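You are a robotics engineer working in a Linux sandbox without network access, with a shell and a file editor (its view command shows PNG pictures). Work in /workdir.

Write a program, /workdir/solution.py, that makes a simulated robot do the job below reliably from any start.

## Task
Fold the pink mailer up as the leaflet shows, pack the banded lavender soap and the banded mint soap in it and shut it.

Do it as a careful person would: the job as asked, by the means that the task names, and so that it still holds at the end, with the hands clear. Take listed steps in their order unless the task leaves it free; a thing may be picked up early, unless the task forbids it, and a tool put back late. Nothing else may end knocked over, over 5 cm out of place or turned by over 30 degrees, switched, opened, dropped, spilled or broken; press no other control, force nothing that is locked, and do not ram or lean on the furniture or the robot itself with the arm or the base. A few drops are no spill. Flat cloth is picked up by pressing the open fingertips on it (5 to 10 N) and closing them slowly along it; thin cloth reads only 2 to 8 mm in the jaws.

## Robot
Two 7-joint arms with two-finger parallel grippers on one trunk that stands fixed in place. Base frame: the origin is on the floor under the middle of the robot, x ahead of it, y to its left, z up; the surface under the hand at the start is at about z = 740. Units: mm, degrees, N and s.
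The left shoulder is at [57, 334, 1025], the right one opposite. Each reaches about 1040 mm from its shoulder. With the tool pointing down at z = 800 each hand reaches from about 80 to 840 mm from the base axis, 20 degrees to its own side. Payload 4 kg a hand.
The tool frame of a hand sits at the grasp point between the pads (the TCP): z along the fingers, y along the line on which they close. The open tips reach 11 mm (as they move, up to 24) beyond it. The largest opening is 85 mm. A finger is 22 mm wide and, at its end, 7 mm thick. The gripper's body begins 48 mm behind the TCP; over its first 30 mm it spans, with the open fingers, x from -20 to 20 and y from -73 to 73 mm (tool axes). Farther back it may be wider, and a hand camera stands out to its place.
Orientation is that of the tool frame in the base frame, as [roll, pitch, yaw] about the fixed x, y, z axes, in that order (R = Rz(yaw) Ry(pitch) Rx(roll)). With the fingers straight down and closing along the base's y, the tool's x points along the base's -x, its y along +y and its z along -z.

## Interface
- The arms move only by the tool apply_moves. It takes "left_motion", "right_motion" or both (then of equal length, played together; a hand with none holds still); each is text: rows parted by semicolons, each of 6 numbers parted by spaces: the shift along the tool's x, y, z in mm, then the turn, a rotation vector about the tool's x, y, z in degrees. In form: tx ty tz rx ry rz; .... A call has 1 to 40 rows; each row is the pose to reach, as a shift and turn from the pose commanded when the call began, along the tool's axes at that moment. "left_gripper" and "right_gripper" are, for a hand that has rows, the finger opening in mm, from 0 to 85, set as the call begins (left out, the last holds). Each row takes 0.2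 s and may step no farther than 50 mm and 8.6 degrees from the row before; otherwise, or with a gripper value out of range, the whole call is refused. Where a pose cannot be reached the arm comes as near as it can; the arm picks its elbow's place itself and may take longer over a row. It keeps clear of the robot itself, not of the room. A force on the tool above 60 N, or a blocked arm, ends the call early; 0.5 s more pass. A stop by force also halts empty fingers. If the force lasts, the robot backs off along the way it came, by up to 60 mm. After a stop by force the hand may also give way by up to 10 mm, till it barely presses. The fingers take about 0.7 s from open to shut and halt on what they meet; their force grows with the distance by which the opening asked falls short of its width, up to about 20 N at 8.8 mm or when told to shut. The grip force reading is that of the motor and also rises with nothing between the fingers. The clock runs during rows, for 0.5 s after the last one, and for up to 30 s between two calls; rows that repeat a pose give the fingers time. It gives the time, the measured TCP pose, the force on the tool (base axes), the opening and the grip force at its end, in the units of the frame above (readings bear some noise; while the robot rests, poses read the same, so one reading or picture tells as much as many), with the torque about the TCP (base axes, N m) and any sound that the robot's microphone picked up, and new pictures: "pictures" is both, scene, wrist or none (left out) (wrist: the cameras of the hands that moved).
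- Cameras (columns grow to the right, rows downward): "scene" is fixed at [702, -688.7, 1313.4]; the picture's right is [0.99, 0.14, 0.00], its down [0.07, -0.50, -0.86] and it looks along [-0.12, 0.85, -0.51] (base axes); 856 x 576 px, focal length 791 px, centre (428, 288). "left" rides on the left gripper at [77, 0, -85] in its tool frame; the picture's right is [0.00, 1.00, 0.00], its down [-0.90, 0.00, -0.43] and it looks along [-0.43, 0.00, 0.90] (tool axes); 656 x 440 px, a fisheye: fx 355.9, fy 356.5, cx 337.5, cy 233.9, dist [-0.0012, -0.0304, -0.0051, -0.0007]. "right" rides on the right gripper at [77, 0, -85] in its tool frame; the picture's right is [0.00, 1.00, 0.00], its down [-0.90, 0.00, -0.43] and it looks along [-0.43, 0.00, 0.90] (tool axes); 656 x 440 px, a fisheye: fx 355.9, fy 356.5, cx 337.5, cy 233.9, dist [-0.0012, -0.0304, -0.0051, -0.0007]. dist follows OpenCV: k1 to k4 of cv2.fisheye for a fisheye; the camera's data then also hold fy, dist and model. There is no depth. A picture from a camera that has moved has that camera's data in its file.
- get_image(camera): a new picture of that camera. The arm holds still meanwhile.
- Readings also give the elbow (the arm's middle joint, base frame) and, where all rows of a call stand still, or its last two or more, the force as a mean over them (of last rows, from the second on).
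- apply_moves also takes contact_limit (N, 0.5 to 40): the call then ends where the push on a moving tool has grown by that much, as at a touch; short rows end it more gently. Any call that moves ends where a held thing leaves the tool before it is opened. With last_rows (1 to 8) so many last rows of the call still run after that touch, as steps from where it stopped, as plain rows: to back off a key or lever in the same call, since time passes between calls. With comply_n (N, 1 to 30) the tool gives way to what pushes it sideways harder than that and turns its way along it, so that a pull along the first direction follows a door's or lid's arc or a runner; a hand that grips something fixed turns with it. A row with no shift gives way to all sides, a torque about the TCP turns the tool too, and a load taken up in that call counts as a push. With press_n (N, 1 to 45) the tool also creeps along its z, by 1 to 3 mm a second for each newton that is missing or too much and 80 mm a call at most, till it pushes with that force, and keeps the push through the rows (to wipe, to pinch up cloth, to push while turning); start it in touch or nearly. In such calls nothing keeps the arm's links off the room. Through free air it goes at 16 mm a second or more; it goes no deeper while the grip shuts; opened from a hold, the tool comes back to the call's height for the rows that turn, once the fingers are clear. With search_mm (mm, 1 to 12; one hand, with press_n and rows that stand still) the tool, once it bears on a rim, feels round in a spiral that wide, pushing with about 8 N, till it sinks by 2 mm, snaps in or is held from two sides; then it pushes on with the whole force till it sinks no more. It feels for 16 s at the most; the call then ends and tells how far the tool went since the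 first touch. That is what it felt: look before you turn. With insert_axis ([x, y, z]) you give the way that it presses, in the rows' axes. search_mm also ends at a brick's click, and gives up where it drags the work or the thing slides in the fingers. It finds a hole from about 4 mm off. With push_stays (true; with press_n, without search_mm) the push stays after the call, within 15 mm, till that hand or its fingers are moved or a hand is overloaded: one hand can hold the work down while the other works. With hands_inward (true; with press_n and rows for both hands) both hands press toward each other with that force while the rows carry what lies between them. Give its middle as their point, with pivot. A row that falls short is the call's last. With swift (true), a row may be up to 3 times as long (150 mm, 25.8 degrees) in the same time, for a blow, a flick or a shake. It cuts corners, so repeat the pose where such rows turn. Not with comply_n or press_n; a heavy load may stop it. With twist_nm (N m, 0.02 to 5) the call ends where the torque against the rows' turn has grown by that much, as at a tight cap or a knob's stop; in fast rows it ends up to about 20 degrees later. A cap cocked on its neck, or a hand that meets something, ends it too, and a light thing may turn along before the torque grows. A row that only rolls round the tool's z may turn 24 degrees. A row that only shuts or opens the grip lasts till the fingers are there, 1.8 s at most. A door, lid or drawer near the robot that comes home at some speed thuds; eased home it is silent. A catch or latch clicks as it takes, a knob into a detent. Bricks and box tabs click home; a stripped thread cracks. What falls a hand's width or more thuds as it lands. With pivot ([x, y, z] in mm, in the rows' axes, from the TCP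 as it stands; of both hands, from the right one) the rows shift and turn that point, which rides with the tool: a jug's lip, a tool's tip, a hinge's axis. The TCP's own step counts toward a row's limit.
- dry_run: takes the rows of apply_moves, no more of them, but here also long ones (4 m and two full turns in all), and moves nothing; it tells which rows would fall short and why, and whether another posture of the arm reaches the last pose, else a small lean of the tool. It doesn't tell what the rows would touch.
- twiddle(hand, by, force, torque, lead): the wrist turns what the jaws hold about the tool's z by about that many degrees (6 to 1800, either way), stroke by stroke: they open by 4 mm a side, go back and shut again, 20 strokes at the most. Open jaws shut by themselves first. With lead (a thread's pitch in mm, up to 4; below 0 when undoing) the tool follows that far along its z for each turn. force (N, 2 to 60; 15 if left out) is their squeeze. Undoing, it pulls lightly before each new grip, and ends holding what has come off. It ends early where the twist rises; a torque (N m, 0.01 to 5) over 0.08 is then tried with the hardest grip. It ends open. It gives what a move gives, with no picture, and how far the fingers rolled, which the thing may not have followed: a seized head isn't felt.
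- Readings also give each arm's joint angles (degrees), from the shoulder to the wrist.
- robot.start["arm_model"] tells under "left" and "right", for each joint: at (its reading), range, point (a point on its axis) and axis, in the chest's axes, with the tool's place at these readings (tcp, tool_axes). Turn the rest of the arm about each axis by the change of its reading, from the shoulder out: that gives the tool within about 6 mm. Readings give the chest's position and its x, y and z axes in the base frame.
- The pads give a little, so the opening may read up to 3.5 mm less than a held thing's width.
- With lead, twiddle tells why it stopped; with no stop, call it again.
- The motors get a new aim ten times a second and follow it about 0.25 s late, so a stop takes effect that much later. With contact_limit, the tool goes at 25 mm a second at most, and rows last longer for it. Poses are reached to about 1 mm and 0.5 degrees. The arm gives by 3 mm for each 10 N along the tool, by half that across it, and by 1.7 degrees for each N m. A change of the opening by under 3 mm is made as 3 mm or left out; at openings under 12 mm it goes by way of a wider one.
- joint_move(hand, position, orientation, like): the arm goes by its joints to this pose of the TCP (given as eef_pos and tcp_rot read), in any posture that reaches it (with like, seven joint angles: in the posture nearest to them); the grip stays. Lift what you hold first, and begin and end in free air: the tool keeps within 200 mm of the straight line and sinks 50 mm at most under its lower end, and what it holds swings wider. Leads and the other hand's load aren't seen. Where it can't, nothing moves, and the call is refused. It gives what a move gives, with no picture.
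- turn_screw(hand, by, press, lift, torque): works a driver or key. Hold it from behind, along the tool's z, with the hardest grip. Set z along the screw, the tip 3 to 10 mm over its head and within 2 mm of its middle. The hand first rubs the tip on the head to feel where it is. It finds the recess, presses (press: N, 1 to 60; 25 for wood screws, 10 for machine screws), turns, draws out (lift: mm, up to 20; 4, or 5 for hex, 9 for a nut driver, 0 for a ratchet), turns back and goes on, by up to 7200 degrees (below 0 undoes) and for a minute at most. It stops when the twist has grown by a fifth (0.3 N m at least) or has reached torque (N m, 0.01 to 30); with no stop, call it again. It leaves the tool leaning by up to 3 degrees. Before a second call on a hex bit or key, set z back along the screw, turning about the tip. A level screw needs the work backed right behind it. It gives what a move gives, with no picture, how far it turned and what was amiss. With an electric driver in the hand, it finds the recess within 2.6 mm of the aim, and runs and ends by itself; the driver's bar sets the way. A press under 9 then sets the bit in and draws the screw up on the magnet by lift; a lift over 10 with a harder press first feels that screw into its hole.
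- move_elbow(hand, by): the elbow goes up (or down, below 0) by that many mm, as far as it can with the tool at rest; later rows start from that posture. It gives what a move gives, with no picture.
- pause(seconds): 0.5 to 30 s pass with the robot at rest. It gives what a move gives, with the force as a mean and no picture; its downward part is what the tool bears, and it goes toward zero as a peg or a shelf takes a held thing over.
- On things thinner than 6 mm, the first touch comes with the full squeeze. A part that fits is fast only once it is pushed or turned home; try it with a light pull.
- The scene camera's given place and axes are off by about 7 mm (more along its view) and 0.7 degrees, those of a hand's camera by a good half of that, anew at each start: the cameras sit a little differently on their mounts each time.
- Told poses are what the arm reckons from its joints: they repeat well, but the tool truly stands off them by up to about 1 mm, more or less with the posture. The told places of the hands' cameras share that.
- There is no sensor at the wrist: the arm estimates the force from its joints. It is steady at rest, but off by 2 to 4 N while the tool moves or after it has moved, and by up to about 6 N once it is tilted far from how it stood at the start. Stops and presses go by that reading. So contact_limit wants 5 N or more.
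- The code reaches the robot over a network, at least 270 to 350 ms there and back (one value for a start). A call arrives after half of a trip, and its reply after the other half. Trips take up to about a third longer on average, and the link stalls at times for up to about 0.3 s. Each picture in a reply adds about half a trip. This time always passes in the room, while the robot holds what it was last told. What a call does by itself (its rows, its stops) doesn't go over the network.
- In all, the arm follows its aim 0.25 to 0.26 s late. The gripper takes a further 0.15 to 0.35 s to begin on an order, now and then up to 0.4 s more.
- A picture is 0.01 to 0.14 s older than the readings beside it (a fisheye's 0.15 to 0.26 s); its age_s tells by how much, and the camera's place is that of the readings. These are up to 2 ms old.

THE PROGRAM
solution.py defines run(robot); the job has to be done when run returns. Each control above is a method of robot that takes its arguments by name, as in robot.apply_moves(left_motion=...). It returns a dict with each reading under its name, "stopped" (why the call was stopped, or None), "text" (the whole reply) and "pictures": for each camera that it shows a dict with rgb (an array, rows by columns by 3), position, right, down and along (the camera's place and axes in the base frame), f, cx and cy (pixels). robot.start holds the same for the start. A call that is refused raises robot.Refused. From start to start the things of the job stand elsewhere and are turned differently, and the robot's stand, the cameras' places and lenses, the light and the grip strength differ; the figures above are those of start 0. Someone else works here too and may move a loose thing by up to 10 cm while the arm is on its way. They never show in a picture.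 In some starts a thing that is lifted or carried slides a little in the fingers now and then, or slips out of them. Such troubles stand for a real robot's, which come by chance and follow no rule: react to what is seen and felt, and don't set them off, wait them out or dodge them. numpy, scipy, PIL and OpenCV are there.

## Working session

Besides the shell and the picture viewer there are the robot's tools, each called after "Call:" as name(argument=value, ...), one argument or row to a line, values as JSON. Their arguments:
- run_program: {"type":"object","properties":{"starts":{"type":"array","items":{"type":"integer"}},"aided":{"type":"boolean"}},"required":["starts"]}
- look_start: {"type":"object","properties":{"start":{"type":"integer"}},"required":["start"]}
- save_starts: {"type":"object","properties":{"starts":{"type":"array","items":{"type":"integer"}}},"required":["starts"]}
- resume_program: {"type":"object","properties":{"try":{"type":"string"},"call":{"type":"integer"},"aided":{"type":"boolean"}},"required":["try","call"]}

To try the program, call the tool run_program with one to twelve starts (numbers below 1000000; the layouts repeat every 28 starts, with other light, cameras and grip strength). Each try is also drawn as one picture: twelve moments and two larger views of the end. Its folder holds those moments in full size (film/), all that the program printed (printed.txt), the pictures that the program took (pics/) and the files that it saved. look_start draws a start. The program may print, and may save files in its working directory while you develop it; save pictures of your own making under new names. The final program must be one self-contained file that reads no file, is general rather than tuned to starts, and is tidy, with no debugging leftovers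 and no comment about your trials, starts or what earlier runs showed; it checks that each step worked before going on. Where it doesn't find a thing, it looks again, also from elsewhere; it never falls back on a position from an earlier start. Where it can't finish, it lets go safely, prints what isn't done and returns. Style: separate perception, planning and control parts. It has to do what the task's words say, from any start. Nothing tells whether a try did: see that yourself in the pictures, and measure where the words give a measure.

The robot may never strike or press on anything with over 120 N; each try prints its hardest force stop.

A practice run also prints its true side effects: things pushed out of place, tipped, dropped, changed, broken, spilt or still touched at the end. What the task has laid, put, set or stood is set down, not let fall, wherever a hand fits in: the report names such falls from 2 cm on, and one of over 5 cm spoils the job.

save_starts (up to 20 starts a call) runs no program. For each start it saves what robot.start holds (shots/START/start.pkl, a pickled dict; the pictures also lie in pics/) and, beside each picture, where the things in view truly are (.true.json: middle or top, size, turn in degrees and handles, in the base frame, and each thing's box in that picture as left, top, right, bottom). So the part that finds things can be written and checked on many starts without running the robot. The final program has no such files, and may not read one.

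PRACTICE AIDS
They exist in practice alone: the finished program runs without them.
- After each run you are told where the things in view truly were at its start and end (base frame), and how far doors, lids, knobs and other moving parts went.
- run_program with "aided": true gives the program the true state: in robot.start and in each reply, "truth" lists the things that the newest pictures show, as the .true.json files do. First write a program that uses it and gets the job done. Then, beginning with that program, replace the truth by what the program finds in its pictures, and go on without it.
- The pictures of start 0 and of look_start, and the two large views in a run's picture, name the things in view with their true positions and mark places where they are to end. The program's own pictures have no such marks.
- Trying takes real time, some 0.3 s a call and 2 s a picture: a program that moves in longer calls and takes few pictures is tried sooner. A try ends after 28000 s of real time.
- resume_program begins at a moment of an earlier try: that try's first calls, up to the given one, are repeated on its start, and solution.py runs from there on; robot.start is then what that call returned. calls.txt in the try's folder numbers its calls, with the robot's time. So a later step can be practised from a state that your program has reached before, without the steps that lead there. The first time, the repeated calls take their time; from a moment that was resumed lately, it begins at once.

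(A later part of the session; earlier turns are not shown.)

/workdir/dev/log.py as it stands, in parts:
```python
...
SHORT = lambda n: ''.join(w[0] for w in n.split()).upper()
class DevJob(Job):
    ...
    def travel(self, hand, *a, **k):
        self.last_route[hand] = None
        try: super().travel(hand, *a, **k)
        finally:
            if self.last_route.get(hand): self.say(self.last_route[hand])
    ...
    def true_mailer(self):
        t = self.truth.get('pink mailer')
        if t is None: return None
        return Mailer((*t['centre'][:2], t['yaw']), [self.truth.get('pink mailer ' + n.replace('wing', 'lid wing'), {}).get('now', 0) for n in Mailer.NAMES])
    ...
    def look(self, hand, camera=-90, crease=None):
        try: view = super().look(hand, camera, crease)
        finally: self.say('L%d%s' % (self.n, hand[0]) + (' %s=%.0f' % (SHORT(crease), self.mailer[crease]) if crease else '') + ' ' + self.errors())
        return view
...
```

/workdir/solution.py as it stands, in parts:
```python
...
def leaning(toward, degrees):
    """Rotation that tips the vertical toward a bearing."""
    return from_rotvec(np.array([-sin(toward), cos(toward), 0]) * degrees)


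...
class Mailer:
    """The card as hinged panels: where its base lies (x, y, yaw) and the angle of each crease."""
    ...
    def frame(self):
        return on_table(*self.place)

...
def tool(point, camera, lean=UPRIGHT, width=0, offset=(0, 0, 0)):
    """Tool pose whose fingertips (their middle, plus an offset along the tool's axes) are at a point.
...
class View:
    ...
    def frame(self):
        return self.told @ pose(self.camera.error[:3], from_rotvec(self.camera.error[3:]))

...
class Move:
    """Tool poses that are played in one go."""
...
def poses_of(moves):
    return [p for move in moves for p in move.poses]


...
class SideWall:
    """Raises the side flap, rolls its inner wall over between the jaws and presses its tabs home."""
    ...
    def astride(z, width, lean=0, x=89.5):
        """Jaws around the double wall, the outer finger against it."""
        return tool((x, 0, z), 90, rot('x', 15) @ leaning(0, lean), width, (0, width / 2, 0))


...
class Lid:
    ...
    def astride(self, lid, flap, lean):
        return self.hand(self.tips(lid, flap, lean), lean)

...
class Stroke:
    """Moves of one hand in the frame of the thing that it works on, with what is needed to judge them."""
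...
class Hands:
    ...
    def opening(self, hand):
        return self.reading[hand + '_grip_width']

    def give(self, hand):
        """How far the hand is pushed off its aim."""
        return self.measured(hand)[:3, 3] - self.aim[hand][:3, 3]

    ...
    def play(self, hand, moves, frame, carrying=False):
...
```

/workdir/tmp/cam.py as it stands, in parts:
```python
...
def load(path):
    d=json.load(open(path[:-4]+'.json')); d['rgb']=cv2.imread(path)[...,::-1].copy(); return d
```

Call:
run_program(
  starts=[245,237],
  aided=true,
)

```text
start 245: the program ran to its end; ended at 1032 s after 347 calls; force stops 0; side effects: none; picture: runs/045_start245/film.png
truly, at the start (base frame, mm): pink mailer middle [558.0, 363.0, 741.0], turned 9.0 degrees; banded lavender soap middle [343.0, 551.0, 749.0], turned 10.0 degrees; pink mailer inside top [558.0, 367.0, 743.0], turned 9.0 degrees; banded mint soap middle [870.0, 585.0, 749.0], turned -133.0 degrees; pink mailer left back ear middle [438.0, 430.0, 741.0], turned to 0.0 degrees (shut 90.0, open 0.0); pink mailer left lid wing middle [432.0, 517.0, 741.0], turned to 0.0 degrees (shut 90.0, open 0.0); pink mailer left outer wall middle [439.0, 344.0, 741.0], turned to -0.0 degrees (shut 90.0, open 0.0); pink mailer left wall top middle [403.0, 339.0, 741.0], turned to 0.0 degrees (shut 90.0, open 0.0); pink mailer left inner wall middle [369.0, 333.0, 741.0], turned to 0.0 degrees (shut 90.0, open 0.0); pink mailer back wall middle [545.0, 448.0, 741.0], turned to -0.0 degrees (shut 90.0, open 0.0); pink mailer left front ear middle [464.0, 262.0, 741.0], turned to -0.0 degrees (shut 90.0, open 0.0); pink mailer lid middle [532.0, 532.0, 741.0], turned to -0.0 degrees (shut 90.0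, open 0.0); pink mailer tuck flap middle [520.0, 612.0, 741.0], turned to -0.0 degrees (shut 90.0, open 0.0); pink mailer front wall middle [572.0, 277.0, 741.0], turned to 0.0 degrees (shut 90.0, open 0.0); pink mailer right back ear middle [653.0, 463.0, 741.0], turned to 0.0 degrees (shut 90.0, open 0.0); pink mailer right lid wing middle [632.0, 548.0, 741.0], turned to 0.0 degrees (shut 90.0, open 0.0)
truly, at the end (base frame, mm): pink mailer middle [434.0, 321.0, 742.0], turned -91.0 degrees; banded lavender soap middle [320.0, 679.0, 749.0], turned -127.0 degrees; pink mailer inside top [438.0, 321.0, 743.0], turned -91.0 degrees; banded mint soap middle [870.0, 585.0, 749.0], turned -133.0 degrees; pink mailer left inner wall middle [436.0, 435.0, 809.0], turned to 68.3 degrees (shut 90.0, open 0.0); pink mailer left wall top middle [437.0, 460.0, 787.0], turned to 34.0 degrees (shut 90.0, open 0.0); pink mailer left lid wing middle [505.0, 420.0, 858.0], turned to 1.0 degrees (shut 90.0, open 0.0); pink mailer left front ear middle [400.0, 410.0, 776.0], turned to 80.3 degrees (shut 90.0, open 0.0)
truly, parts that move: pink mailer left back ear turns from 90 (shut) to 0 (open) degrees: 0 at the start, -20.1 to 149.7 on the way, 86.7 at the end; pink mailer left lid wing turns from 90 (shut) to 0 (open) degrees: 0 at the start, 0 to 8.2 on the way, 1 at the end; pink mailer left outer wall turns from 90 (shut) to 0 (open) degrees: -0 at the start, -0 to 90.4 on the way, 46.5 at the end; pink mailer left wall top turns from 90 (shut) to 0 (open) degrees: 0 at the start, -0.9 to 63.2 on the way, 34 at the end; pink mailer left inner wall turns from 90 (shut) to 0 (open) degrees: 0 at the start, -0.1 to 121.7 on the way, 68.3 at the end; pink mailer back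 wall turns from 90 (shut) to 0 (open) degrees: -0 at the start, -0 to 145.1 on the way, 82.4 at the end; pink mailer left front ear turns from 90 (shut) to 0 (open) degrees: -0 at the start, -13.8 to 142.7 on the way, 80.3 at the end; pink mailer lid turns from 90 (shut) to 0 (open) degrees: -0 at the start, -0.2 to 4.4 on the way, -0 at the end
r [444. 327. -65.]>[400. 330. -90.] L108l e(0.3 0.0 -0.1) FW77/90 G110r L116l e(0.2 -0.0 -0.2) S116l L127l BW=27 e(0.4 0.7 0.1)
[127 386s] back wall: G129l L137r e(0.4 0.2 0.3) S137r L147r BW=85 e(-0.2 -0.0 0.2) LBE1/-8 RBE1/-8
[147 460s] right back ear: STOP[148] stopped in row 3 (left hand): the held thing left the tool; the comman G149l L158r e(0.0 0.0 0.3) FW77/90 LBE1/-8 RBE1/-8 S158r L168r RBE=83 e(-0.2 0.3 0.3) FW77/90 BW85/74 LBE1/-8
[168 529s] right front ear: S168r L181r RFE=81 e(0.6 -1.7 0.1) FW77/90 BW85/74 LBE1/-8
[181 577s] left back ear: G184r L193l e(1.3 0.0 0.0) FW77/90 BW85/74 LBE1/-8 S193l L203l LBE=85 e(1.0 -0.6 0.0) FW77/90 BW85/75
[203 640s] left front ear: S203l L215l LFE=80 e(1.2 -0.7 0.0) FW77/90 BW85/76
[215 671s] back wall: S215l L224l BW=80 e(0.4 -1.1 0.1) FW77/90
[224 697s] left outer wall: G226r L236l e(0.8 -0.2 0.1) FW77/90 slider [405. 330. -94.]>[440. 330. -90.] L241l e(0.7 0.0 0.1) FW77/90 S241l STOP[251] stopped in row 2 (left hand): the held thing left the tool; the comman STOP[257] stopped in row 2 (left hand): the held thing left the tool; the comman L264l LOW=31 e(0.5 0.0 -0.3) BW88/77 LOW31/40 LWT92/34 LIW88/68
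Trouble in folding the left outer wall: it stands at 31 degrees
[266 818s] left outer wall: L269l LOW=30 e(0.8 -1.8 -0.2) FW89/80 BW88/77 LOW30/40 LWT92/34 LIW88/68 LFE90/82 G269r L278l e(0.4 -0.0 -0.4) BW88/77 LOW30/40 LWT92/34 LIW88/68 S278l
Trouble in folding the left outer wall: the left jaws stopped at 56 mm
[292 883s] left outer wall: L296l LOW=31 e(0.8 -0.8 -0.2) FW89/80 BW88/79 LOW31/41 LWT92/34 LIW88/68 LFE90/82 G296r L305l e(0.7 0.4 -0.2) BW88/78 LOW31/41 LWT92/34 LIW88/68 S305l
Trouble in folding the left outer wall: the left jaws stopped at 57 mm
[319 954s] left outer wall: L323l LOW=29 e(1.4 -1.1 -0.5) FW89/80 LOW29/40 LWT92/34 LIW88/68 LFE90/82 LBE90/79 G323r L332l e(0.7 0.5 0.2) BW88/81 LOW29/40 LWT92/34 LIW88/68 LBE90/79 S332l
Trouble in folding the left outer wall: the left jaws stopped at 57 mm
[342 1019s] taking the hands away: STOP[345] stopped in row 2 (left hand): the held thing left the tool; the comman
Not done: folding the left outer wall, folding the right outer wall, packing the lavender soap, packing the mint soap, folding the tuck flap, folding the right wing, folding the left wing, folding the lid
FW80 BW82 L-0 TF1 LOW46 LWT34 LIW68 LFE80 LBE87 LW1 ROW-0 RWT-0 RIW-0 RFE82 RBE88 RW0
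calls 347 sim 1032 real 2124 {'apply_moves': [229, 675], 'joint_move': [40, 323], 'pause': [6, 38]}

start 237: the program ran to its end; ended at 1171 s after 421 calls; force stops 0; side effects: none; picture: runs/045_start237/film.png
truly, at the start (base frame, mm): pink mailer middle [579.0, 48.0, 741.0], turned -24.0 degrees; banded lavender soap middle [509.0, 318.0, 749.0], turned 48.0 degrees; pink mailer inside top [580.0, 52.0, 743.0], turned -24.0 degrees; banded mint soap middle [906.0, 4.0, 749.0], turned -177.0 degrees; pink mailer left lid wing middle [557.0, 246.0, 741.0], turned to 0.0 degrees (shut 90.0, open 0.0); pink mailer left back ear middle [515.0, 170.0, 741.0], turned to 0.0 degrees (shut 90.0, open 0.0); pink mailer left inner wall middle [404.0, 127.0, 741.0], turned to 0.0 degrees (shut 90.0, open 0.0); pink mailer left wall top middle [436.0, 113.0, 741.0], turned to 0.0 degrees (shut 90.0, open 0.0); pink mailer left outer wall middle [468.0, 98.0, 741.0], turned to -0.0 degrees (shut 90.0, open 0.0); pink mailer lid middle [649.0, 205.0, 741.0], turned to -0.0 degrees (shut 90.0, open 0.0); pink mailer back wall middle [614.0, 127.0, 741.0], turned to -0.0 degrees (shut 90.0, open 0.0); pink mailer tuck flap middle [682.0, 278.0, 741.0], turned to -0.0 degrees (shut 90.0, open 0.0); pink mailer front wall middle [543.0, -30.0, 741.0], turned to 0.0 degrees (shut 90.0, open 0.0); pink mailer left front ear middle [445.0, 15.0, 741.0], turned to -0.0 degrees (shut 90.0, open 0.0); pink mailer right front ear middle [643.0, -74.0, 741.0], turned to -0.0 degrees (shut 90.0, open 0.0); pink mailer right lid wing middle [741.0, 163.0, 741.0], turned to 0.0 degrees (shut 90.0, open 0.0)
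truly, at the end (base frame, mm): 
truly, parts that move: pink mailer left lid wing turns from 90 (shut) to 0 (open) degrees: 0 at the start, -7.4 to 172 on the way, 101.4 at the end; pink mailer left back ear turns from 90 (shut) to 0 (open) degrees: 0 at the start, -26.5 to 148.3 on the way, 89.5 at the end; pink mailer left inner wall turns from 90 (shut) to 0 (open) degrees: 0 at the start, -0.1 to 110.2 on the way, 87.1 at the end; pink mailer left wall top turns from 90 (shut) to 0 (open) degrees: 0 at the start, -0.8 to 97.8 on the way, 92.3 at the end; pink mailer left outer wall turns from 90 (shut) to 0 (open) degrees: -0 at the start, -0 to 90.4 on the way, 89.6 at the end; pink mailer lid turns from 90 (shut) to 0 (open) degrees: -0 at the start, -6.6 to 90.9 on the way, 90.9 at the end; pink mailer back wall turns from 90 (shut) to 0 (open) degrees: -0 at the start, -0 to 147.3 on the way, 91 at the end; pink mailer tuck flap turns from 90 (shut) to 0 (open) degrees: -0 at the start, -0 to 107.8 on the way, 88.7 at the end
: the held thing left the tool; the comman G117l L125r e(1.5 -1.2 0.2) FW83/90 LBE-0/-12 RBE-1/-12 S125r L136r RBE=85 e(0.9 -0.9 -0.0) FW83/90 BW87/76 LBE-0/-12
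[136 351s] right front ear: S136r L145r RFE=82 e(-0.2 -1.6 -0.1) FW83/90 BW87/76 LBE-0/-12
[145 386s] left back ear: G148r L157l e(-1.0 -1.3 0.0) FW83/90 BW87/76 LBE-0/-12 S157l L168l LBE=83 e(-0.8 -1.2 0.0) FW83/90 BW87/76
[168 462s] left front ear: S168l L181l LFE=80 e(1.0 -1.4 -0.0) FW83/90 BW87/78
[181 500s] back wall: G184l L193r e(1.1 -0.8 -0.5) BW87/78 slidel [479.  89. -98.]>[540.  30. -90.] L198r e(1.1 -1.2 -0.2) FW83/90 BW87/78 G201r L211l e(-0.9 -1.8 0.0) BW87/78 S211l L222l BW=87 e(-1.8 -2.1 -0.0)
[222 620s] left outer wall: S222l STOP[229] stopped in row 10 (left hand): the held thing left the tool; the comma heard:click, click L244l LOW=88 e(-1.0 -2.5 0.0)
[244 674s] right outer wall: G247l L256r e(0.5 -1.4 0.0) S256r STOP[262] stopped in row 10 (right hand): the held thing left the tool; the comm heard:click, click L277r ROW=87 e(-1.3 -1.5 0.3)
[277 756s] packing the lavender soap: STOP[278] stopped in row 2 (left hand): the held thing left the tool; the comman pick l l t8 s50 sc14 w50 L297l e(-0.8 -1.8 -0.3)
[297 805s] packing the mint soap: pick m r t50 s50 sc10 w50 STOP[307] stopped in row 18 (right hand): the force on the tool changed by as mu pick m r t8 s50 sc14 w50 STOP[322] stopped in row 18 (right hand): the force on the tool changed by as mu L328r e(0.4 -1.6 -0.4)
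[328 892s] tuck flap: G328r L336l e(-1.4 -1.6 -0.2) S336l STOP[344] stopped in row 4 (left hand): the held thing left the tool; the comman L351l TF=57 e(-1.1 -1.8 0.1)
[351 963s] right wing: STOP[352] stopped in row 2 (right hand): the held thing left the tool; the comma G355l L364r e(-0.4 -1.3 0.2) S364r L375r RW=102 e(-0.5 -1.6 0.1)
[375 1038s] left wing: STOP[376] stopped in row 2 (left hand): the held thing left the tool; the comman G379r L388l e(-0.9 -1.5 0.1) S388l L399l LW=102 e(-0.4 -1.4 -0.1)
[399 1114s] lid: STOP[400] stopped in row 2 (right hand): the held thing left the tool; the comma L405l e(-0.4 -1.5 -0.2) S405l STOP[411] stopped in row 4 (left hand): the held thing left the tool; the comman L419l L=88 e(-1.1 -2.3 -0.3) LW90/101 RW90/101
[419 1159s] taking the hands away:
The mailer is folded, packed and shut.
FW89 BW91 L91 TF89 LOW90 LWT92 LIW87 LFE90 LBE90 LW101 ROW90 RWT93 RIW86 RFE90 RBE90 RW101
calls 421 sim 1170 real 2333 {'apply_moves': [305, 899], 'joint_move': [26, 200], 'pause': [10, 68]}
```

View /workdir/runs/045_start245/film.png

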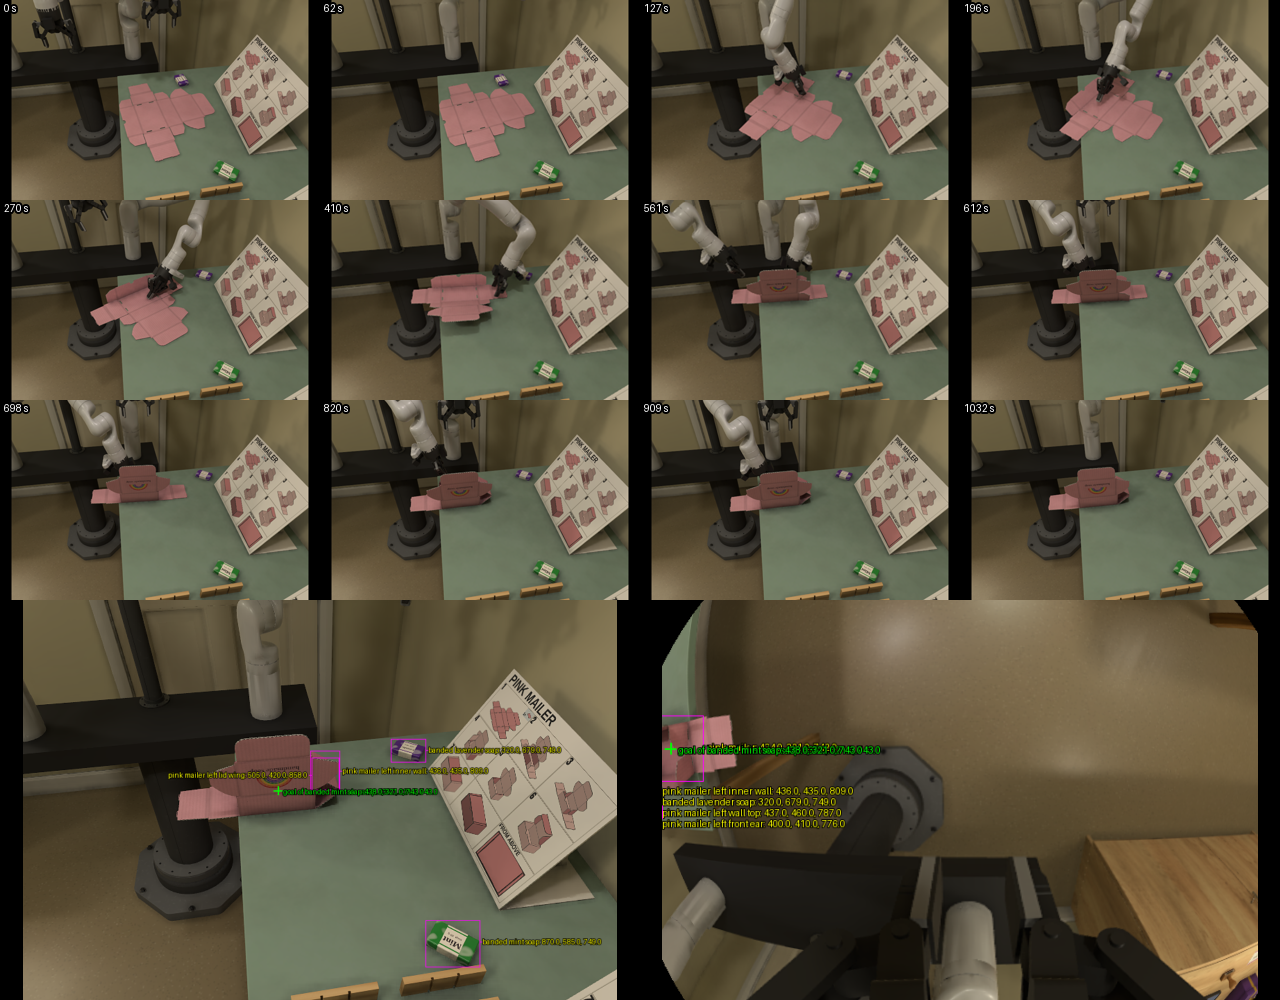

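```bash
cd /workdir && head -5 runs/045_start245/printed.txt | cut -c1-400; head -5 runs/045_start237/printed.txt | cut -c1-400; sed -n '241,264p' runs/045_start245/calls.txt | cut -c1-220; ls runs/045_start245 runs/045_start245/pics | head -70 | tr '\n' ' '
```

```text
[0 0s] finding the things: [558.  362.7   8.9] e(-0.0 -0.3 -0.1) l [ 340.  551. -258.] e[-3.5 -0.4  1.9] m [865. 587. -41.] e[-5.4  2.4  2.4]
[19 61s] front wall: pick l l t0 s50 sc14 w50 STOP[29] stopped in row 18 (left hand): the force on the tool changed by as muc G31l L37r e(-0.3 -0.1 -0.0) slidel [558. 363.   9.]>[400. 330. -90.] L42r e(-0.2 -0.3 0.1) G43l L51r e(-0.5 -0.5 0.1) S51r L60r FW=38 e(-0.2 -0.6 -0.3)
[60 182s] front wall: G61l L69r e(-0.3 -0.7 -0.4) slidel [473. 333. -42.]>[400. 330. -90.] L74r e(-0.2 -1.0 0.1) G75l L81r e(0.1 -0.7 0.2) S81r L90r FW=77 e(-0.6 -0.1 0.1)
[90 269s] back wall: G93r L103l e(-0.6 -0.4 -0.0) FW77/90 slider [444. 327. -65.]>[400. 330. -90.] L108l e(0.3 0.0 -0.1) FW77/90 G110r L116l e(0.2 -0.0 -0.2) S116l L127l BW=27 e(0.4 0.7 0.1)
[127 386s] back wall: G129l L137r e(0.4 0.2 0.3) S137r L147r BW=85 e(-0.2 -0.0 0.2) LBE1/-8 RBE1/-8
[0 0s] finding the things: [577.4  48.7 -24.3] e(-1.8 -0.0 -0.3) l [505. 319. -41.] e[-4.2  0.9  0.8] m [ 904.    3. -268.] e[-1.9 -1.2 -0.7]
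[18 50s] front wall: G18l L24r e(-1.2 0.4 -0.3) S24r L33r FW=38 e(-0.9 -0.9 0.3)
[33 86s] front wall: G34l L40r e(-1.5 -0.5 0.2) S40r L49r FW=83 e(-0.6 -0.1 0.2)
[49 115s] back wall: pick l l t0 s50 sc14 w50 STOP[63] stopped in row 18 (left hand): the force on the tool changed by as muc G65l L76r e(-1.3 -0.5 0.0) FW83/90 slidel [584.  52. -23.]>[ 480.   90. -100.] L81r e(0.3 -1.5 -0.2) FW83/90 G83l L89r e(0.3 -1.5 -0.3) S89r L99r BW=26 e(0.6 -0.8 0.3)
[99 236s] back wall: G100l L106r e(0.4 -1.2 0.3) S106r L115r BW=87 e(1.9 -1.4 0.2) LBE-0/-12 RBE-1/-12
241 748.6 s get_image
242 763.8 s joint_move
243 765.9 s apply_moves
244 768.2 s apply_moves
245 769.8 s apply_moves
246 772.1 s apply_moves
247 776.8 s apply_moves
248 778.5 s apply_moves
249 781.8 s apply_moves
250 783.8 s apply_moves
251 785.6 s apply_moves
252 787.1 s apply_moves
253 788.9 s apply_moves
254 790.2 s apply_moves
255 791.6 s apply_moves
256 794.0 s apply_moves
257 795.7 s apply_moves
258 796.7 s apply_moves
259 798.7 s apply_moves
260 800.9 s apply_moves
261 811.7 s joint_move
262 813.8 s apply_moves
263 814.1 s get_image
264 814.6 s get_image
runs/045_start245: calls.txt film film.png log.pkl pics printed.txt route_226.pkl solution.py state_000.pkl state_019.pkl state_060.pkl state_090.pkl state_127.pkl state_147.pkl state_168.pkl state_181.pkl state_203.pkl state_215.pkl state_224.pkl state_342.pkl  runs/045_start245/pics: 000_left.json 000_left.png 000_right.json 000_right.png 000_scene.json 000_scene.png 008_left.json 008_left.png 011_left.json 011_left.png 014_left.json 014_left.png 018_right.json 018_right.png 021_right.json 021_right.png 023_right.json 023_right.png 026_scene.json 026_scene.png 030_left.json 030_left.png 049_right.json 049_right.png 050_scene.json 050_scene.png 056_right.json 056_right.png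 057_scene.json 057_scene.png 068_right.json 068_right.png 069_scene.json 069_scene.png 079_right.json 079_right.png 080_scene.json 080_scene.png 090_right.json 090_right.png 091_scene.json 091_scene.png 096_right.json 096_right.png 097_scene.json 097_scene.png 104_right.json 
```

```bash
cd /workdir && cat > dev/tr.py <<'EOF'
"""true place and angles at each hand picture of a run: tr.py RUN [from]"""
import sys,pickle,glob,numpy as np
pics,_=pickle.load(open(glob.glob('/workdir/runs/%s*/log.pkl'%sys.argv[1])[0],'rb')); T={}; last=None
files=sorted(f.split('/')[-1] for f in glob.glob('/workdir/runs/%s*/pics/*.png'%sys.argv[1]))[3:]
for (c,p,t),f in zip(pics,files):
    for x in t or []: T[x['name']]=x
    if c=='scene' and 'pink mailer' in T:
        m=T['pink mailer']; s='%4.0f %4.0f %4.0f %5.1f '%(*m['centre'],m['yaw'])+' '.join('%s%.0f'%(''.join(w[0] for w in n.split()[2:]).upper(),x['now']) for n,x in sorted(T.items()) if abs(x.get('now',0))>3)
        if s!=last and int(f[:3])>=int((sys.argv+[0])[2]): print(f[:3],s)
        last=s
EOF
python dev/tr.py 045_start245 | head -32; python dev/tr.py 045_start237 130 | head -14; cat dev/mont.py
```

```text
026  558  363  741   9.0 
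057  472  331  742 -43.0 
069  472  331  741 -43.0 
080  474  333  741 -42.0 FW38
097  440  326  742 -66.0 FW38
105  440  326  741 -66.0 FW38
115  443  326  741 -65.0 FW80
130  445  327  742 -65.0 FW90
135  402  331  741 -90.0 FW90
143  403  332  741 -90.0 FW80
155  405  333  741 -94.0 BW25 FW80
166  404  332  742 -94.0 BW24 FW80
177  404  332  742 -94.0 BW85 FW80 LBE-8 RBE-8
188  404  333  742 -94.0 BW84 FW90 LBE-8 RBE-8
199  404  333  742 -94.0 BW74 FW90 LBE-8 RBE88
210  405  333  741 -94.0 BW74 FW90 LBE-8 RBE88 RFE82
226  405  333  742 -94.0 BW74 FW90 LBE-8 RBE88 RFE82
236  405  332  742 -94.0 BW75 FW90 LBE87 RBE88 RFE82
245  405  331  742 -94.0 BW75 FW90 LBE87 LFE82 RBE88 RFE82
248  405  332  741 -94.0 BW76 FW90 LBE87 LFE82 RBE88 RFE82
257  405  331  742 -94.0 BW79 FW90 LBE86 LFE82 RBE88 RFE82
269  405  331  742 -94.0 BW77 FW90 LBE86 LFE82 RBE88 RFE82
274  442  329  741 -90.0 BW77 FW90 LBE86 LFE82 RBE88 RFE82
298  441  328  741 -90.0 BW77 FW90 LBE87 LFE85 LIW68 LOW40 RBE88 RFE82
303  441  328  741 -90.0 BW77 FW80 LBE87 LFE82 LIW68 LOW40 RBE88 RFE82
312  441  328  741 -90.0 BW77 FW90 LBE87 LFE85 LIW68 LOW40 RBE88 RFE82
331  440  327  741 -90.0 BW79 FW80 LBE87 LFE82 LIW68 LOW40 RBE88 RFE82
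340  441  327  742 -90.0 BW78 FW90 LBE86 LFE85 LIW68 LOW41 RBE88 RFE82
359  440  326  741 -90.0 BW82 FW80 LBE86 LFE82 LIW68 LOW41 RBE88 RFE82
368  440  325  742 -91.0 BW81 FW90 LBE79 LFE85 LIW68 LOW40 RBE88 RFE82
131  484   90  742 -98.0 BW24 FW80 LFE-5 RFE-5
141  484   91  742 -98.0 BW87 FW80 LBE-12 LFE-5 RBE-12 RFE-5
152  483   91  741 -98.0 BW85 FW90 LBE-12 LFE-5 RBE-12 RFE-5
165  483   91  742 -98.0 BW76 FW90 LBE-12 LFE-5 RBE85 RFE-5
175  483   91  742 -98.0 BW76 FW90 LBE-12 LFE-5 RBE85 RFE83
188  482   91  742 -98.0 BW76 FW90 LBE-12 LFE-5 RBE85 RFE83
200  481   90  742 -98.0 BW76 FW90 LBE85 LFE-5 RBE85 RFE83
211  481   90  742 -98.0 BW78 FW90 LBE85 LFE82 RBE85 RFE83
214  481   90  741 -98.0 BW78 FW90 LBE85 LFE82 RBE85 RFE83
227  480   90  742 -98.0 BW78 FW90 LBE85 LFE82 RBE85 RFE83
232  541   31  742 -90.0 BW78 FW90 LBE85 LFE82 RBE85 RFE83
246  541   32  742 -90.0 BW78 FW90 LBE84 LFE82 RBE85 RFE83
258  541   31  742 -90.0 BW87 FW90 LBE84 LFE82 RBE85 RFE83
281  541   32  742 -90.0 BW88 FW90 LBE90 LFE90 LIW86 LOW90 LWT93 RBE85 RFE83
#!/usr/bin/env python3
"""mont.py run cols scale glob...  -> tmp/a.png"""
import sys,glob,cv2,numpy as np,os
run=sys.argv[1]; cols=int(sys.argv[2]); W=int(sys.argv[3])
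d=sorted(glob.glob('/workdir/runs/%s*'%run))[-1] if run!='last' else max(glob.glob('/workdir/runs/*'),key=os.path.getmtime)
fs=[]
for g in sys.argv[4:]:
    if ':' in g:
        g,a,b=g.split(':'); fs+=sorted(glob.glob(d+'/'+g))[int(a) if a else None:int(b) if b else None]
    else: fs+=sorted(glob.glob(d+'/'+g))
H=int(W*0.672); ims=[]
for f in fs:
    im=cv2.imread(f); h,w=im.shape[:2]; k=min(W/w,H/h); im=cv2.resize(im,(int(w*k),int(h*k)),interpolation=cv2.INTER_AREA if k<1 else cv2.INTER_CUBIC)
    im=cv2.copyMakeBorder(im,0,H-im.shape[0],0,W-im.shape[1],0)
    ims.append(cv2.putText(im,os.path.basename(f)[:-4],(4,16),0,0.55,(0,255,255),1))
ims+=[0*ims[0]]*(-len(ims)%cols)
cv2.imwrite('/workdir/tmp/a.png',np.vstack([np.hstack(ims[i:i+cols]) for i in range(0,len(ims),cols)]))
print(d,len(fs))
```

```bash
cd /workdir && cat >> dev/log.py <<'EOF'

def show(J, tag, names='BW L LW LOW LWT LIW LFE LBE', hand=None):
    t = J.true_mailer(); a = dict(zip(map(SHORT, Mailer.NAMES), t.angles)); r = J.hands.reading
    print(tag, ' '.join('%s%.0f' % (n, a[n]) for n in names.split()), *([] if hand is None else ['w%.1f' % J.hands.opening(hand), 'give', J.mailer.frame[:3, :3].T @ J.hands.give(hand)]), *J.line, flush=True); J.line = []
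def stepwise(J, stroke, names, tag=''):
    F = J.mailer.frame; J.travel(stroke.hand, [F @ p for p in poses_of(stroke.moves)])
    for i, m in enumerate(stroke.moves):
        J.hands.play(stroke.hand, [m], F); show(J, '%s%d' % (tag, i), names, stroke.hand)
EOF
cat > tmp/x1.py <<'EOF'
def experiment(J):
    J.look('left'); show(J,'start')
    def at(x, y): return tool((x, y, 112), 0, leaning(0, 50))
    stepwise(J,Stroke('left',[Move([at(170, 135)], 0), Move([at(100, 135), at(100, 79)], step=15), Move([at(100, 69)]), Move([at(100, 59)], settle=2),Move([at(100, 100), at(190, 100)])]),'BW L LW LBE RBE','n')
    J.look('left'); show(J,'look'); S=SideWall()
    down=[Move([S.astride(17,10)],settle=1),Move([S.astride(14,10)],settle=1)]
    stepwise(J,Stroke('left',S.lift+S.roll+S.close[:2]+down+[Move([S.astride(14,10)],24,settle=2)]+S.close[3:]+S.seat),'BW LOW LWT LIW LFE LBE','s')
EOF
./mk runs/045_start245/state_215.pkl tmp/x1.py && python -c "import ast;ast.parse(open('/workdir/solution.py').read())"; python dev/mont.py 045_start245 2 760 'pics/29[78]*.png' 'pics/27[34]*.png'
```

```text
/workdir/runs/045_start245 4
```

View /workdir/tmp/a.png

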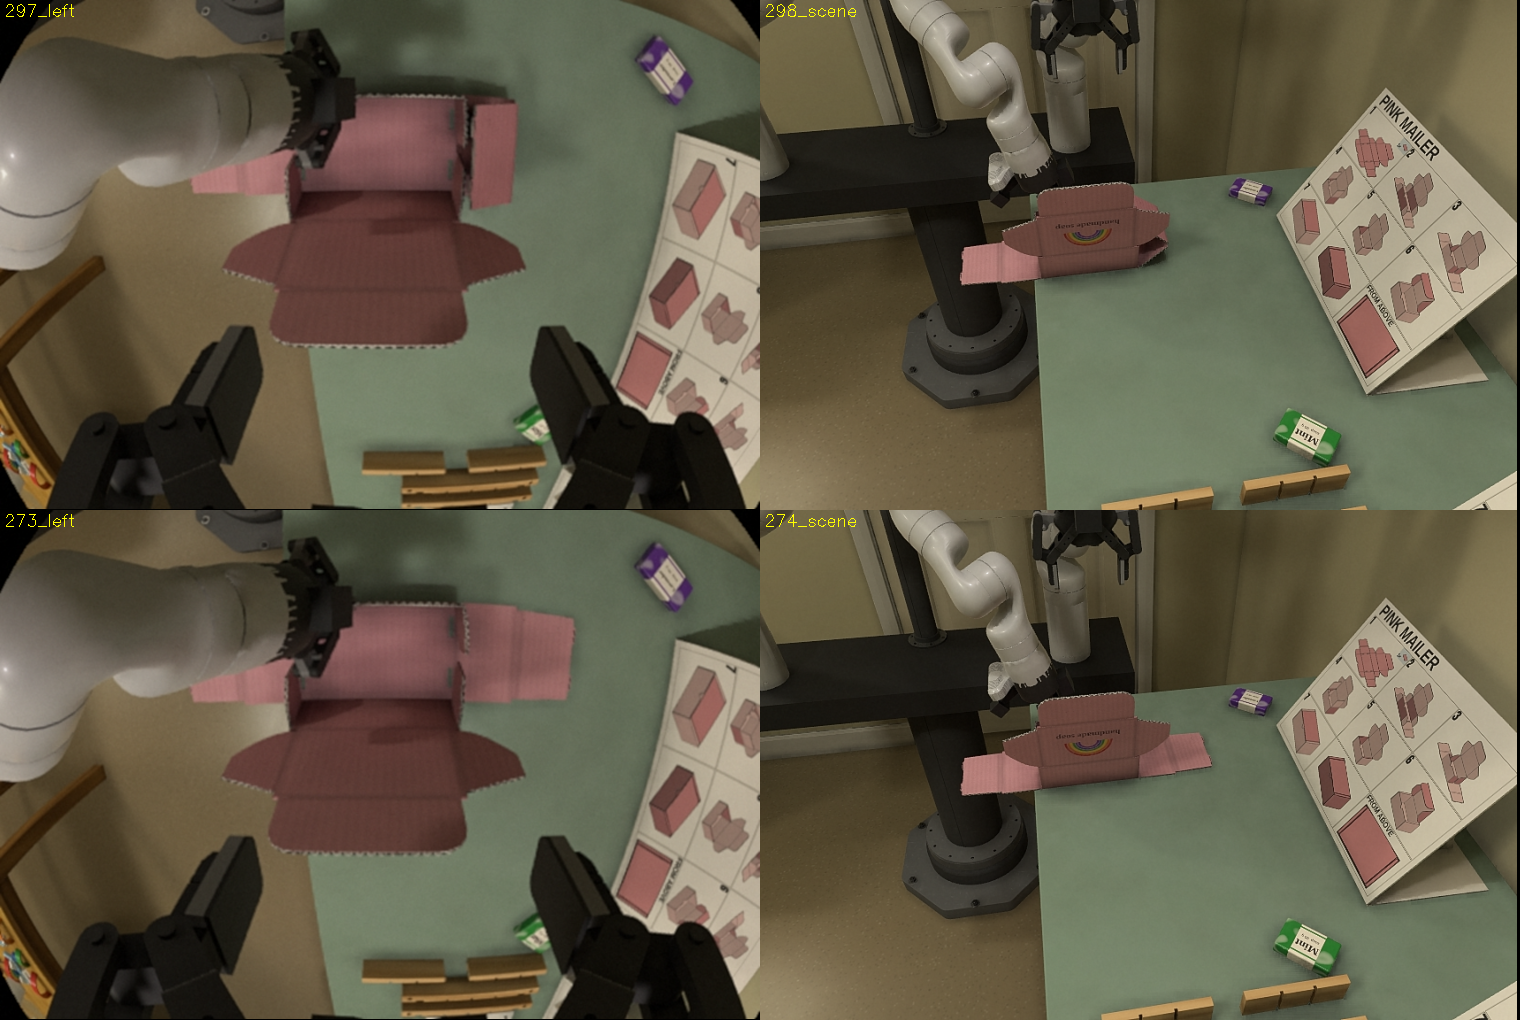

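Call:
resume_program(
  try="045_start245",
  call=215,
  aided=true,
)

```text
start 245: the program ran to its end; ended at 751 s after 31 calls; force stops 0; side effects: mailer front is still touched; picture: runs/046_start245/film.png
truly, at the start (base frame, mm): pink mailer middle [558.0, 363.0, 741.0], turned 9.0 degrees; banded lavender soap middle [343.0, 551.0, 749.0], turned 10.0 degrees; pink mailer inside top [558.0, 367.0, 743.0], turned 9.0 degrees; banded mint soap middle [870.0, 585.0, 749.0], turned -133.0 degrees; pink mailer left back ear middle [438.0, 430.0, 741.0], turned to 0.0 degrees (shut 90.0, open 0.0); pink mailer left lid wing middle [432.0, 517.0, 741.0], turned to 0.0 degrees (shut 90.0, open 0.0); pink mailer left outer wall middle [439.0, 344.0, 741.0], turned to -0.0 degrees (shut 90.0, open 0.0); pink mailer left wall top middle [403.0, 339.0, 741.0], turned to 0.0 degrees (shut 90.0, open 0.0); pink mailer left inner wall middle [369.0, 333.0, 741.0], turned to 0.0 degrees (shut 90.0, open 0.0); pink mailer back wall middle [545.0, 448.0, 741.0], turned to -0.0 degrees (shut 90.0, open 0.0); pink mailer left front ear middle [464.0, 262.0, 741.0], turned to -0.0 degrees (shut 90.0, open 0.0); pink mailer lid middle [532.0, 532.0, 741.0], turned to -0.0 degrees (shut 90.0, open 0.0); pink mailer tuck flap middle [520.0, 612.0, 741.0], turned to -0.0 degrees (shut 90.0, open 0.0); pink mailer front wall middle [572.0, 277.0, 741.0], turned to 0.0 degrees (shut 90.0, open 0.0); pink mailer right back ear middle [653.0, 463.0, 741.0], turned to 0.0 degrees (shut 90.0, open 0.0); pink mailer right lid wing middle [632.0, 548.0, 741.0], turned to 0.0 degrees (shut 90.0, open 0.0)
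truly, at the end (base frame, mm): pink mailer middle [404.0, 331.0, 742.0], turned -94.0 degrees; banded lavender soap middle [320.0, 679.0, 749.0], turned -127.0 degrees; pink mailer inside top [408.0, 331.0, 743.0], turned -94.0 degrees; banded mint soap middle [870.0, 585.0, 749.0], turned -133.0 degrees; pink mailer front wall middle [350.0, 335.0, 774.0], turned to 89.7 degrees (shut 90.0, open 0.0); pink mailer right front ear middle [368.0, 246.0, 773.0], turned to 82.1 degrees (shut 90.0, open 0.0); pink mailer left inner wall middle [412.0, 445.0, 809.0], turned to 68.6 degrees (shut 90.0, open 0.0); pink mailer left front ear middle [380.0, 420.0, 773.0], turned to 84.9 degrees (shut 90.0, open 0.0); pink mailer left lid wing middle [487.0, 427.0, 857.0], turned to 1.3 degrees (shut 90.0, open 0.0); pink mailer left wall top middle [414.0, 470.0, 787.0], turned to 34.3 degrees (shut 90.0, open 0.0); pink mailer left back ear middle [447.0, 415.0, 777.0], turned to 86.7 degrees (shut 90.0, open 0.0); pink mailer left outer wall middle [412.0, 444.0, 763.0], turned to 40.3 degrees (shut 90.0, open 0.0); pink mailer right back ear middle [435.0, 243.0, 777.0], turned to 88.0 degrees (shut 90.0, open 0.0); pink mailer right outer wall middle [396.0, 211.0, 742.0], turned to 0.1 degrees (shut 90.0, open 0.0); pink mailer back wall middle [464.0, 327.0, 774.0], turned to 79.2 degrees (shut 90.0, open 0.0); pink mailer lid middle [480.0, 326.0, 857.0], turned to 0.0 degrees (shut 90.0, open 0.0)
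truly, parts that move: pink mailer left back ear turns from 90 (shut) to 0 (open) degrees: 0 at the start, -20.1 to 149.7 on the way, 86.7 at the end; pink mailer left lid wing turns from 90 (shut) to 0 (open) degrees: 0 at the start, 0 to 8.6 on the way, 1.3 at the end; pink mailer left outer wall turns from 90 (shut) to 0 (open) degrees: -0 at the start, -0 to 90.4 on the way, 40.3 at the end; pink mailer left wall top turns from 90 (shut) to 0 (open) degrees: 0 at the start, -0.9 to 64.5 on the way, 34.3 at the end; pink mailer left inner wall turns from 90 (shut) to 0 (open) degrees: 0 at the start, -0.1 to 120.3 on the way, 68.6 at the end; pink mailer back wall turns from 90 (shut) to 0 (open) degrees: -0 at the start, -0 to 145.1 on the way, 79.2 at the end; pink mailer left front ear turns from 90 (shut) to 0 (open) degrees: -0 at the start, -13.8 to 142.7 on the way, 84.9 at the end; pink mailer lid turns from 90 (shut) to 0 (open) degrees: -0 at the start, -0.2 to 4.7 on the way, 0 at the end
start BW76 L0 LW0 LOW0 LWT-1 LIW0 LFE82 LBE87 L218l e(1.4 -0.7 0.0) FW77/90 BW85/76
n0 BW76 L0 LW0 LBE86 RBE88 w0.0 give [-0.   0.1  0.1]
n1 BW91 L0 LW2 LBE86 RBE88 w0.0 give [-0.5 -0.7  1. ]
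n2 BW92 L2 LW5 LBE86 RBE88 w0.0 give [-0.7 -0.4  0.3]
n3 BW92 L5 LW9 LBE86 RBE88 w0.0 give [-0.3  0.2  0.9]
n4 BW85 L1 LW1 LBE86 RBE88 w0.0 give [-0.5 -0.2  0.1]
look BW79 L1 LW1 LOW0 LWT-1 LIW1 LFE82 LBE86 L228l e(0.5 -0.8 0.1) FW77/90
s0 BW78 LOW0 LWT-1 LIW1 LFE82 LBE86 w12.4 give [ 0.4 -0.6  0.1] rtl3(j7)
s1 BW77 LOW0 LWT-0 LIW0 LFE82 LBE86 w12.4 give [-3.7  0.9  0.8]
s2 BW77 LOW1 LWT1 LIW1 LFE82 LBE86 w12.0 give [-3.4  0.9  1.1]
s3 BW77 LOW10 LWT8 LIW7 LFE82 LBE86 w12.4 give [-0.3  0.3  0.7]
s4 BW77 LOW85 LWT4 LIW4 LFE89 LBE88 w0.0 give [-0.8  0.1  0.3]
s5 BW77 LOW86 LWT4 LIW3 LFE89 LBE88 w43.9 give [-0.2  0.3  0.2]
s6 BW78 LOW90 LWT64 LIW80 LFE90 LBE94 w44.9 give [-0.5 -0.   0.9]
s7 BW78 LOW89 LWT61 LIW103 LFE89 LBE89 w23.9 give [-0.7  0.4 -0. ]
s8 BW79 LOW90 LWT60 LIW120 LFE90 LBE90 w9.2 give [-1.1  0.1 -0.4]
s9 BW80 LOW90 LWT59 LIW120 LFE90 LBE90 w9.2 give [-0.9  0.1  2.6]
s10 BW80 LOW90 LWT60 LIW120 LFE90 LBE90 w9.2 give [-0.9  0.1  5.5]
s11 BW80 LOW90 LWT55 LIW114 LFE90 LBE90 w24.4 give [-0.5 -0.3  5.8]
s12 BW79 LOW51 LWT34 LIW69 LFE86 LBE87 w23.9 give [-0.8 -0.6  0.3]
s13 BW79 LOW43 LWT37 LIW73 LFE85 LBE87 w0.0 give [-0.4  0.1  0.3]
s14 BW80 LOW36 LWT38 LIW84 LFE84 LBE81 w0.0 give [-2.9  0.1 16.5]
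s15 BW79 LOW40 LWT34 LIW69 LFE85 LBE87 w0.0 give [ 0.8 -0.  -0.2] STOP[245] stopped in row 2 (left hand): the held thing left the tool; the comman
FW90 BW79 L0 TF1 LOW40 LWT34 LIW69 LFE85 LBE87 LW1 ROW0 RWT-0 RIW-0 RFE82 RBE88 RW0
calls 246 sim 750 real 249 {'joint_move': [4, 33], 'apply_moves': [23, 46]}
```

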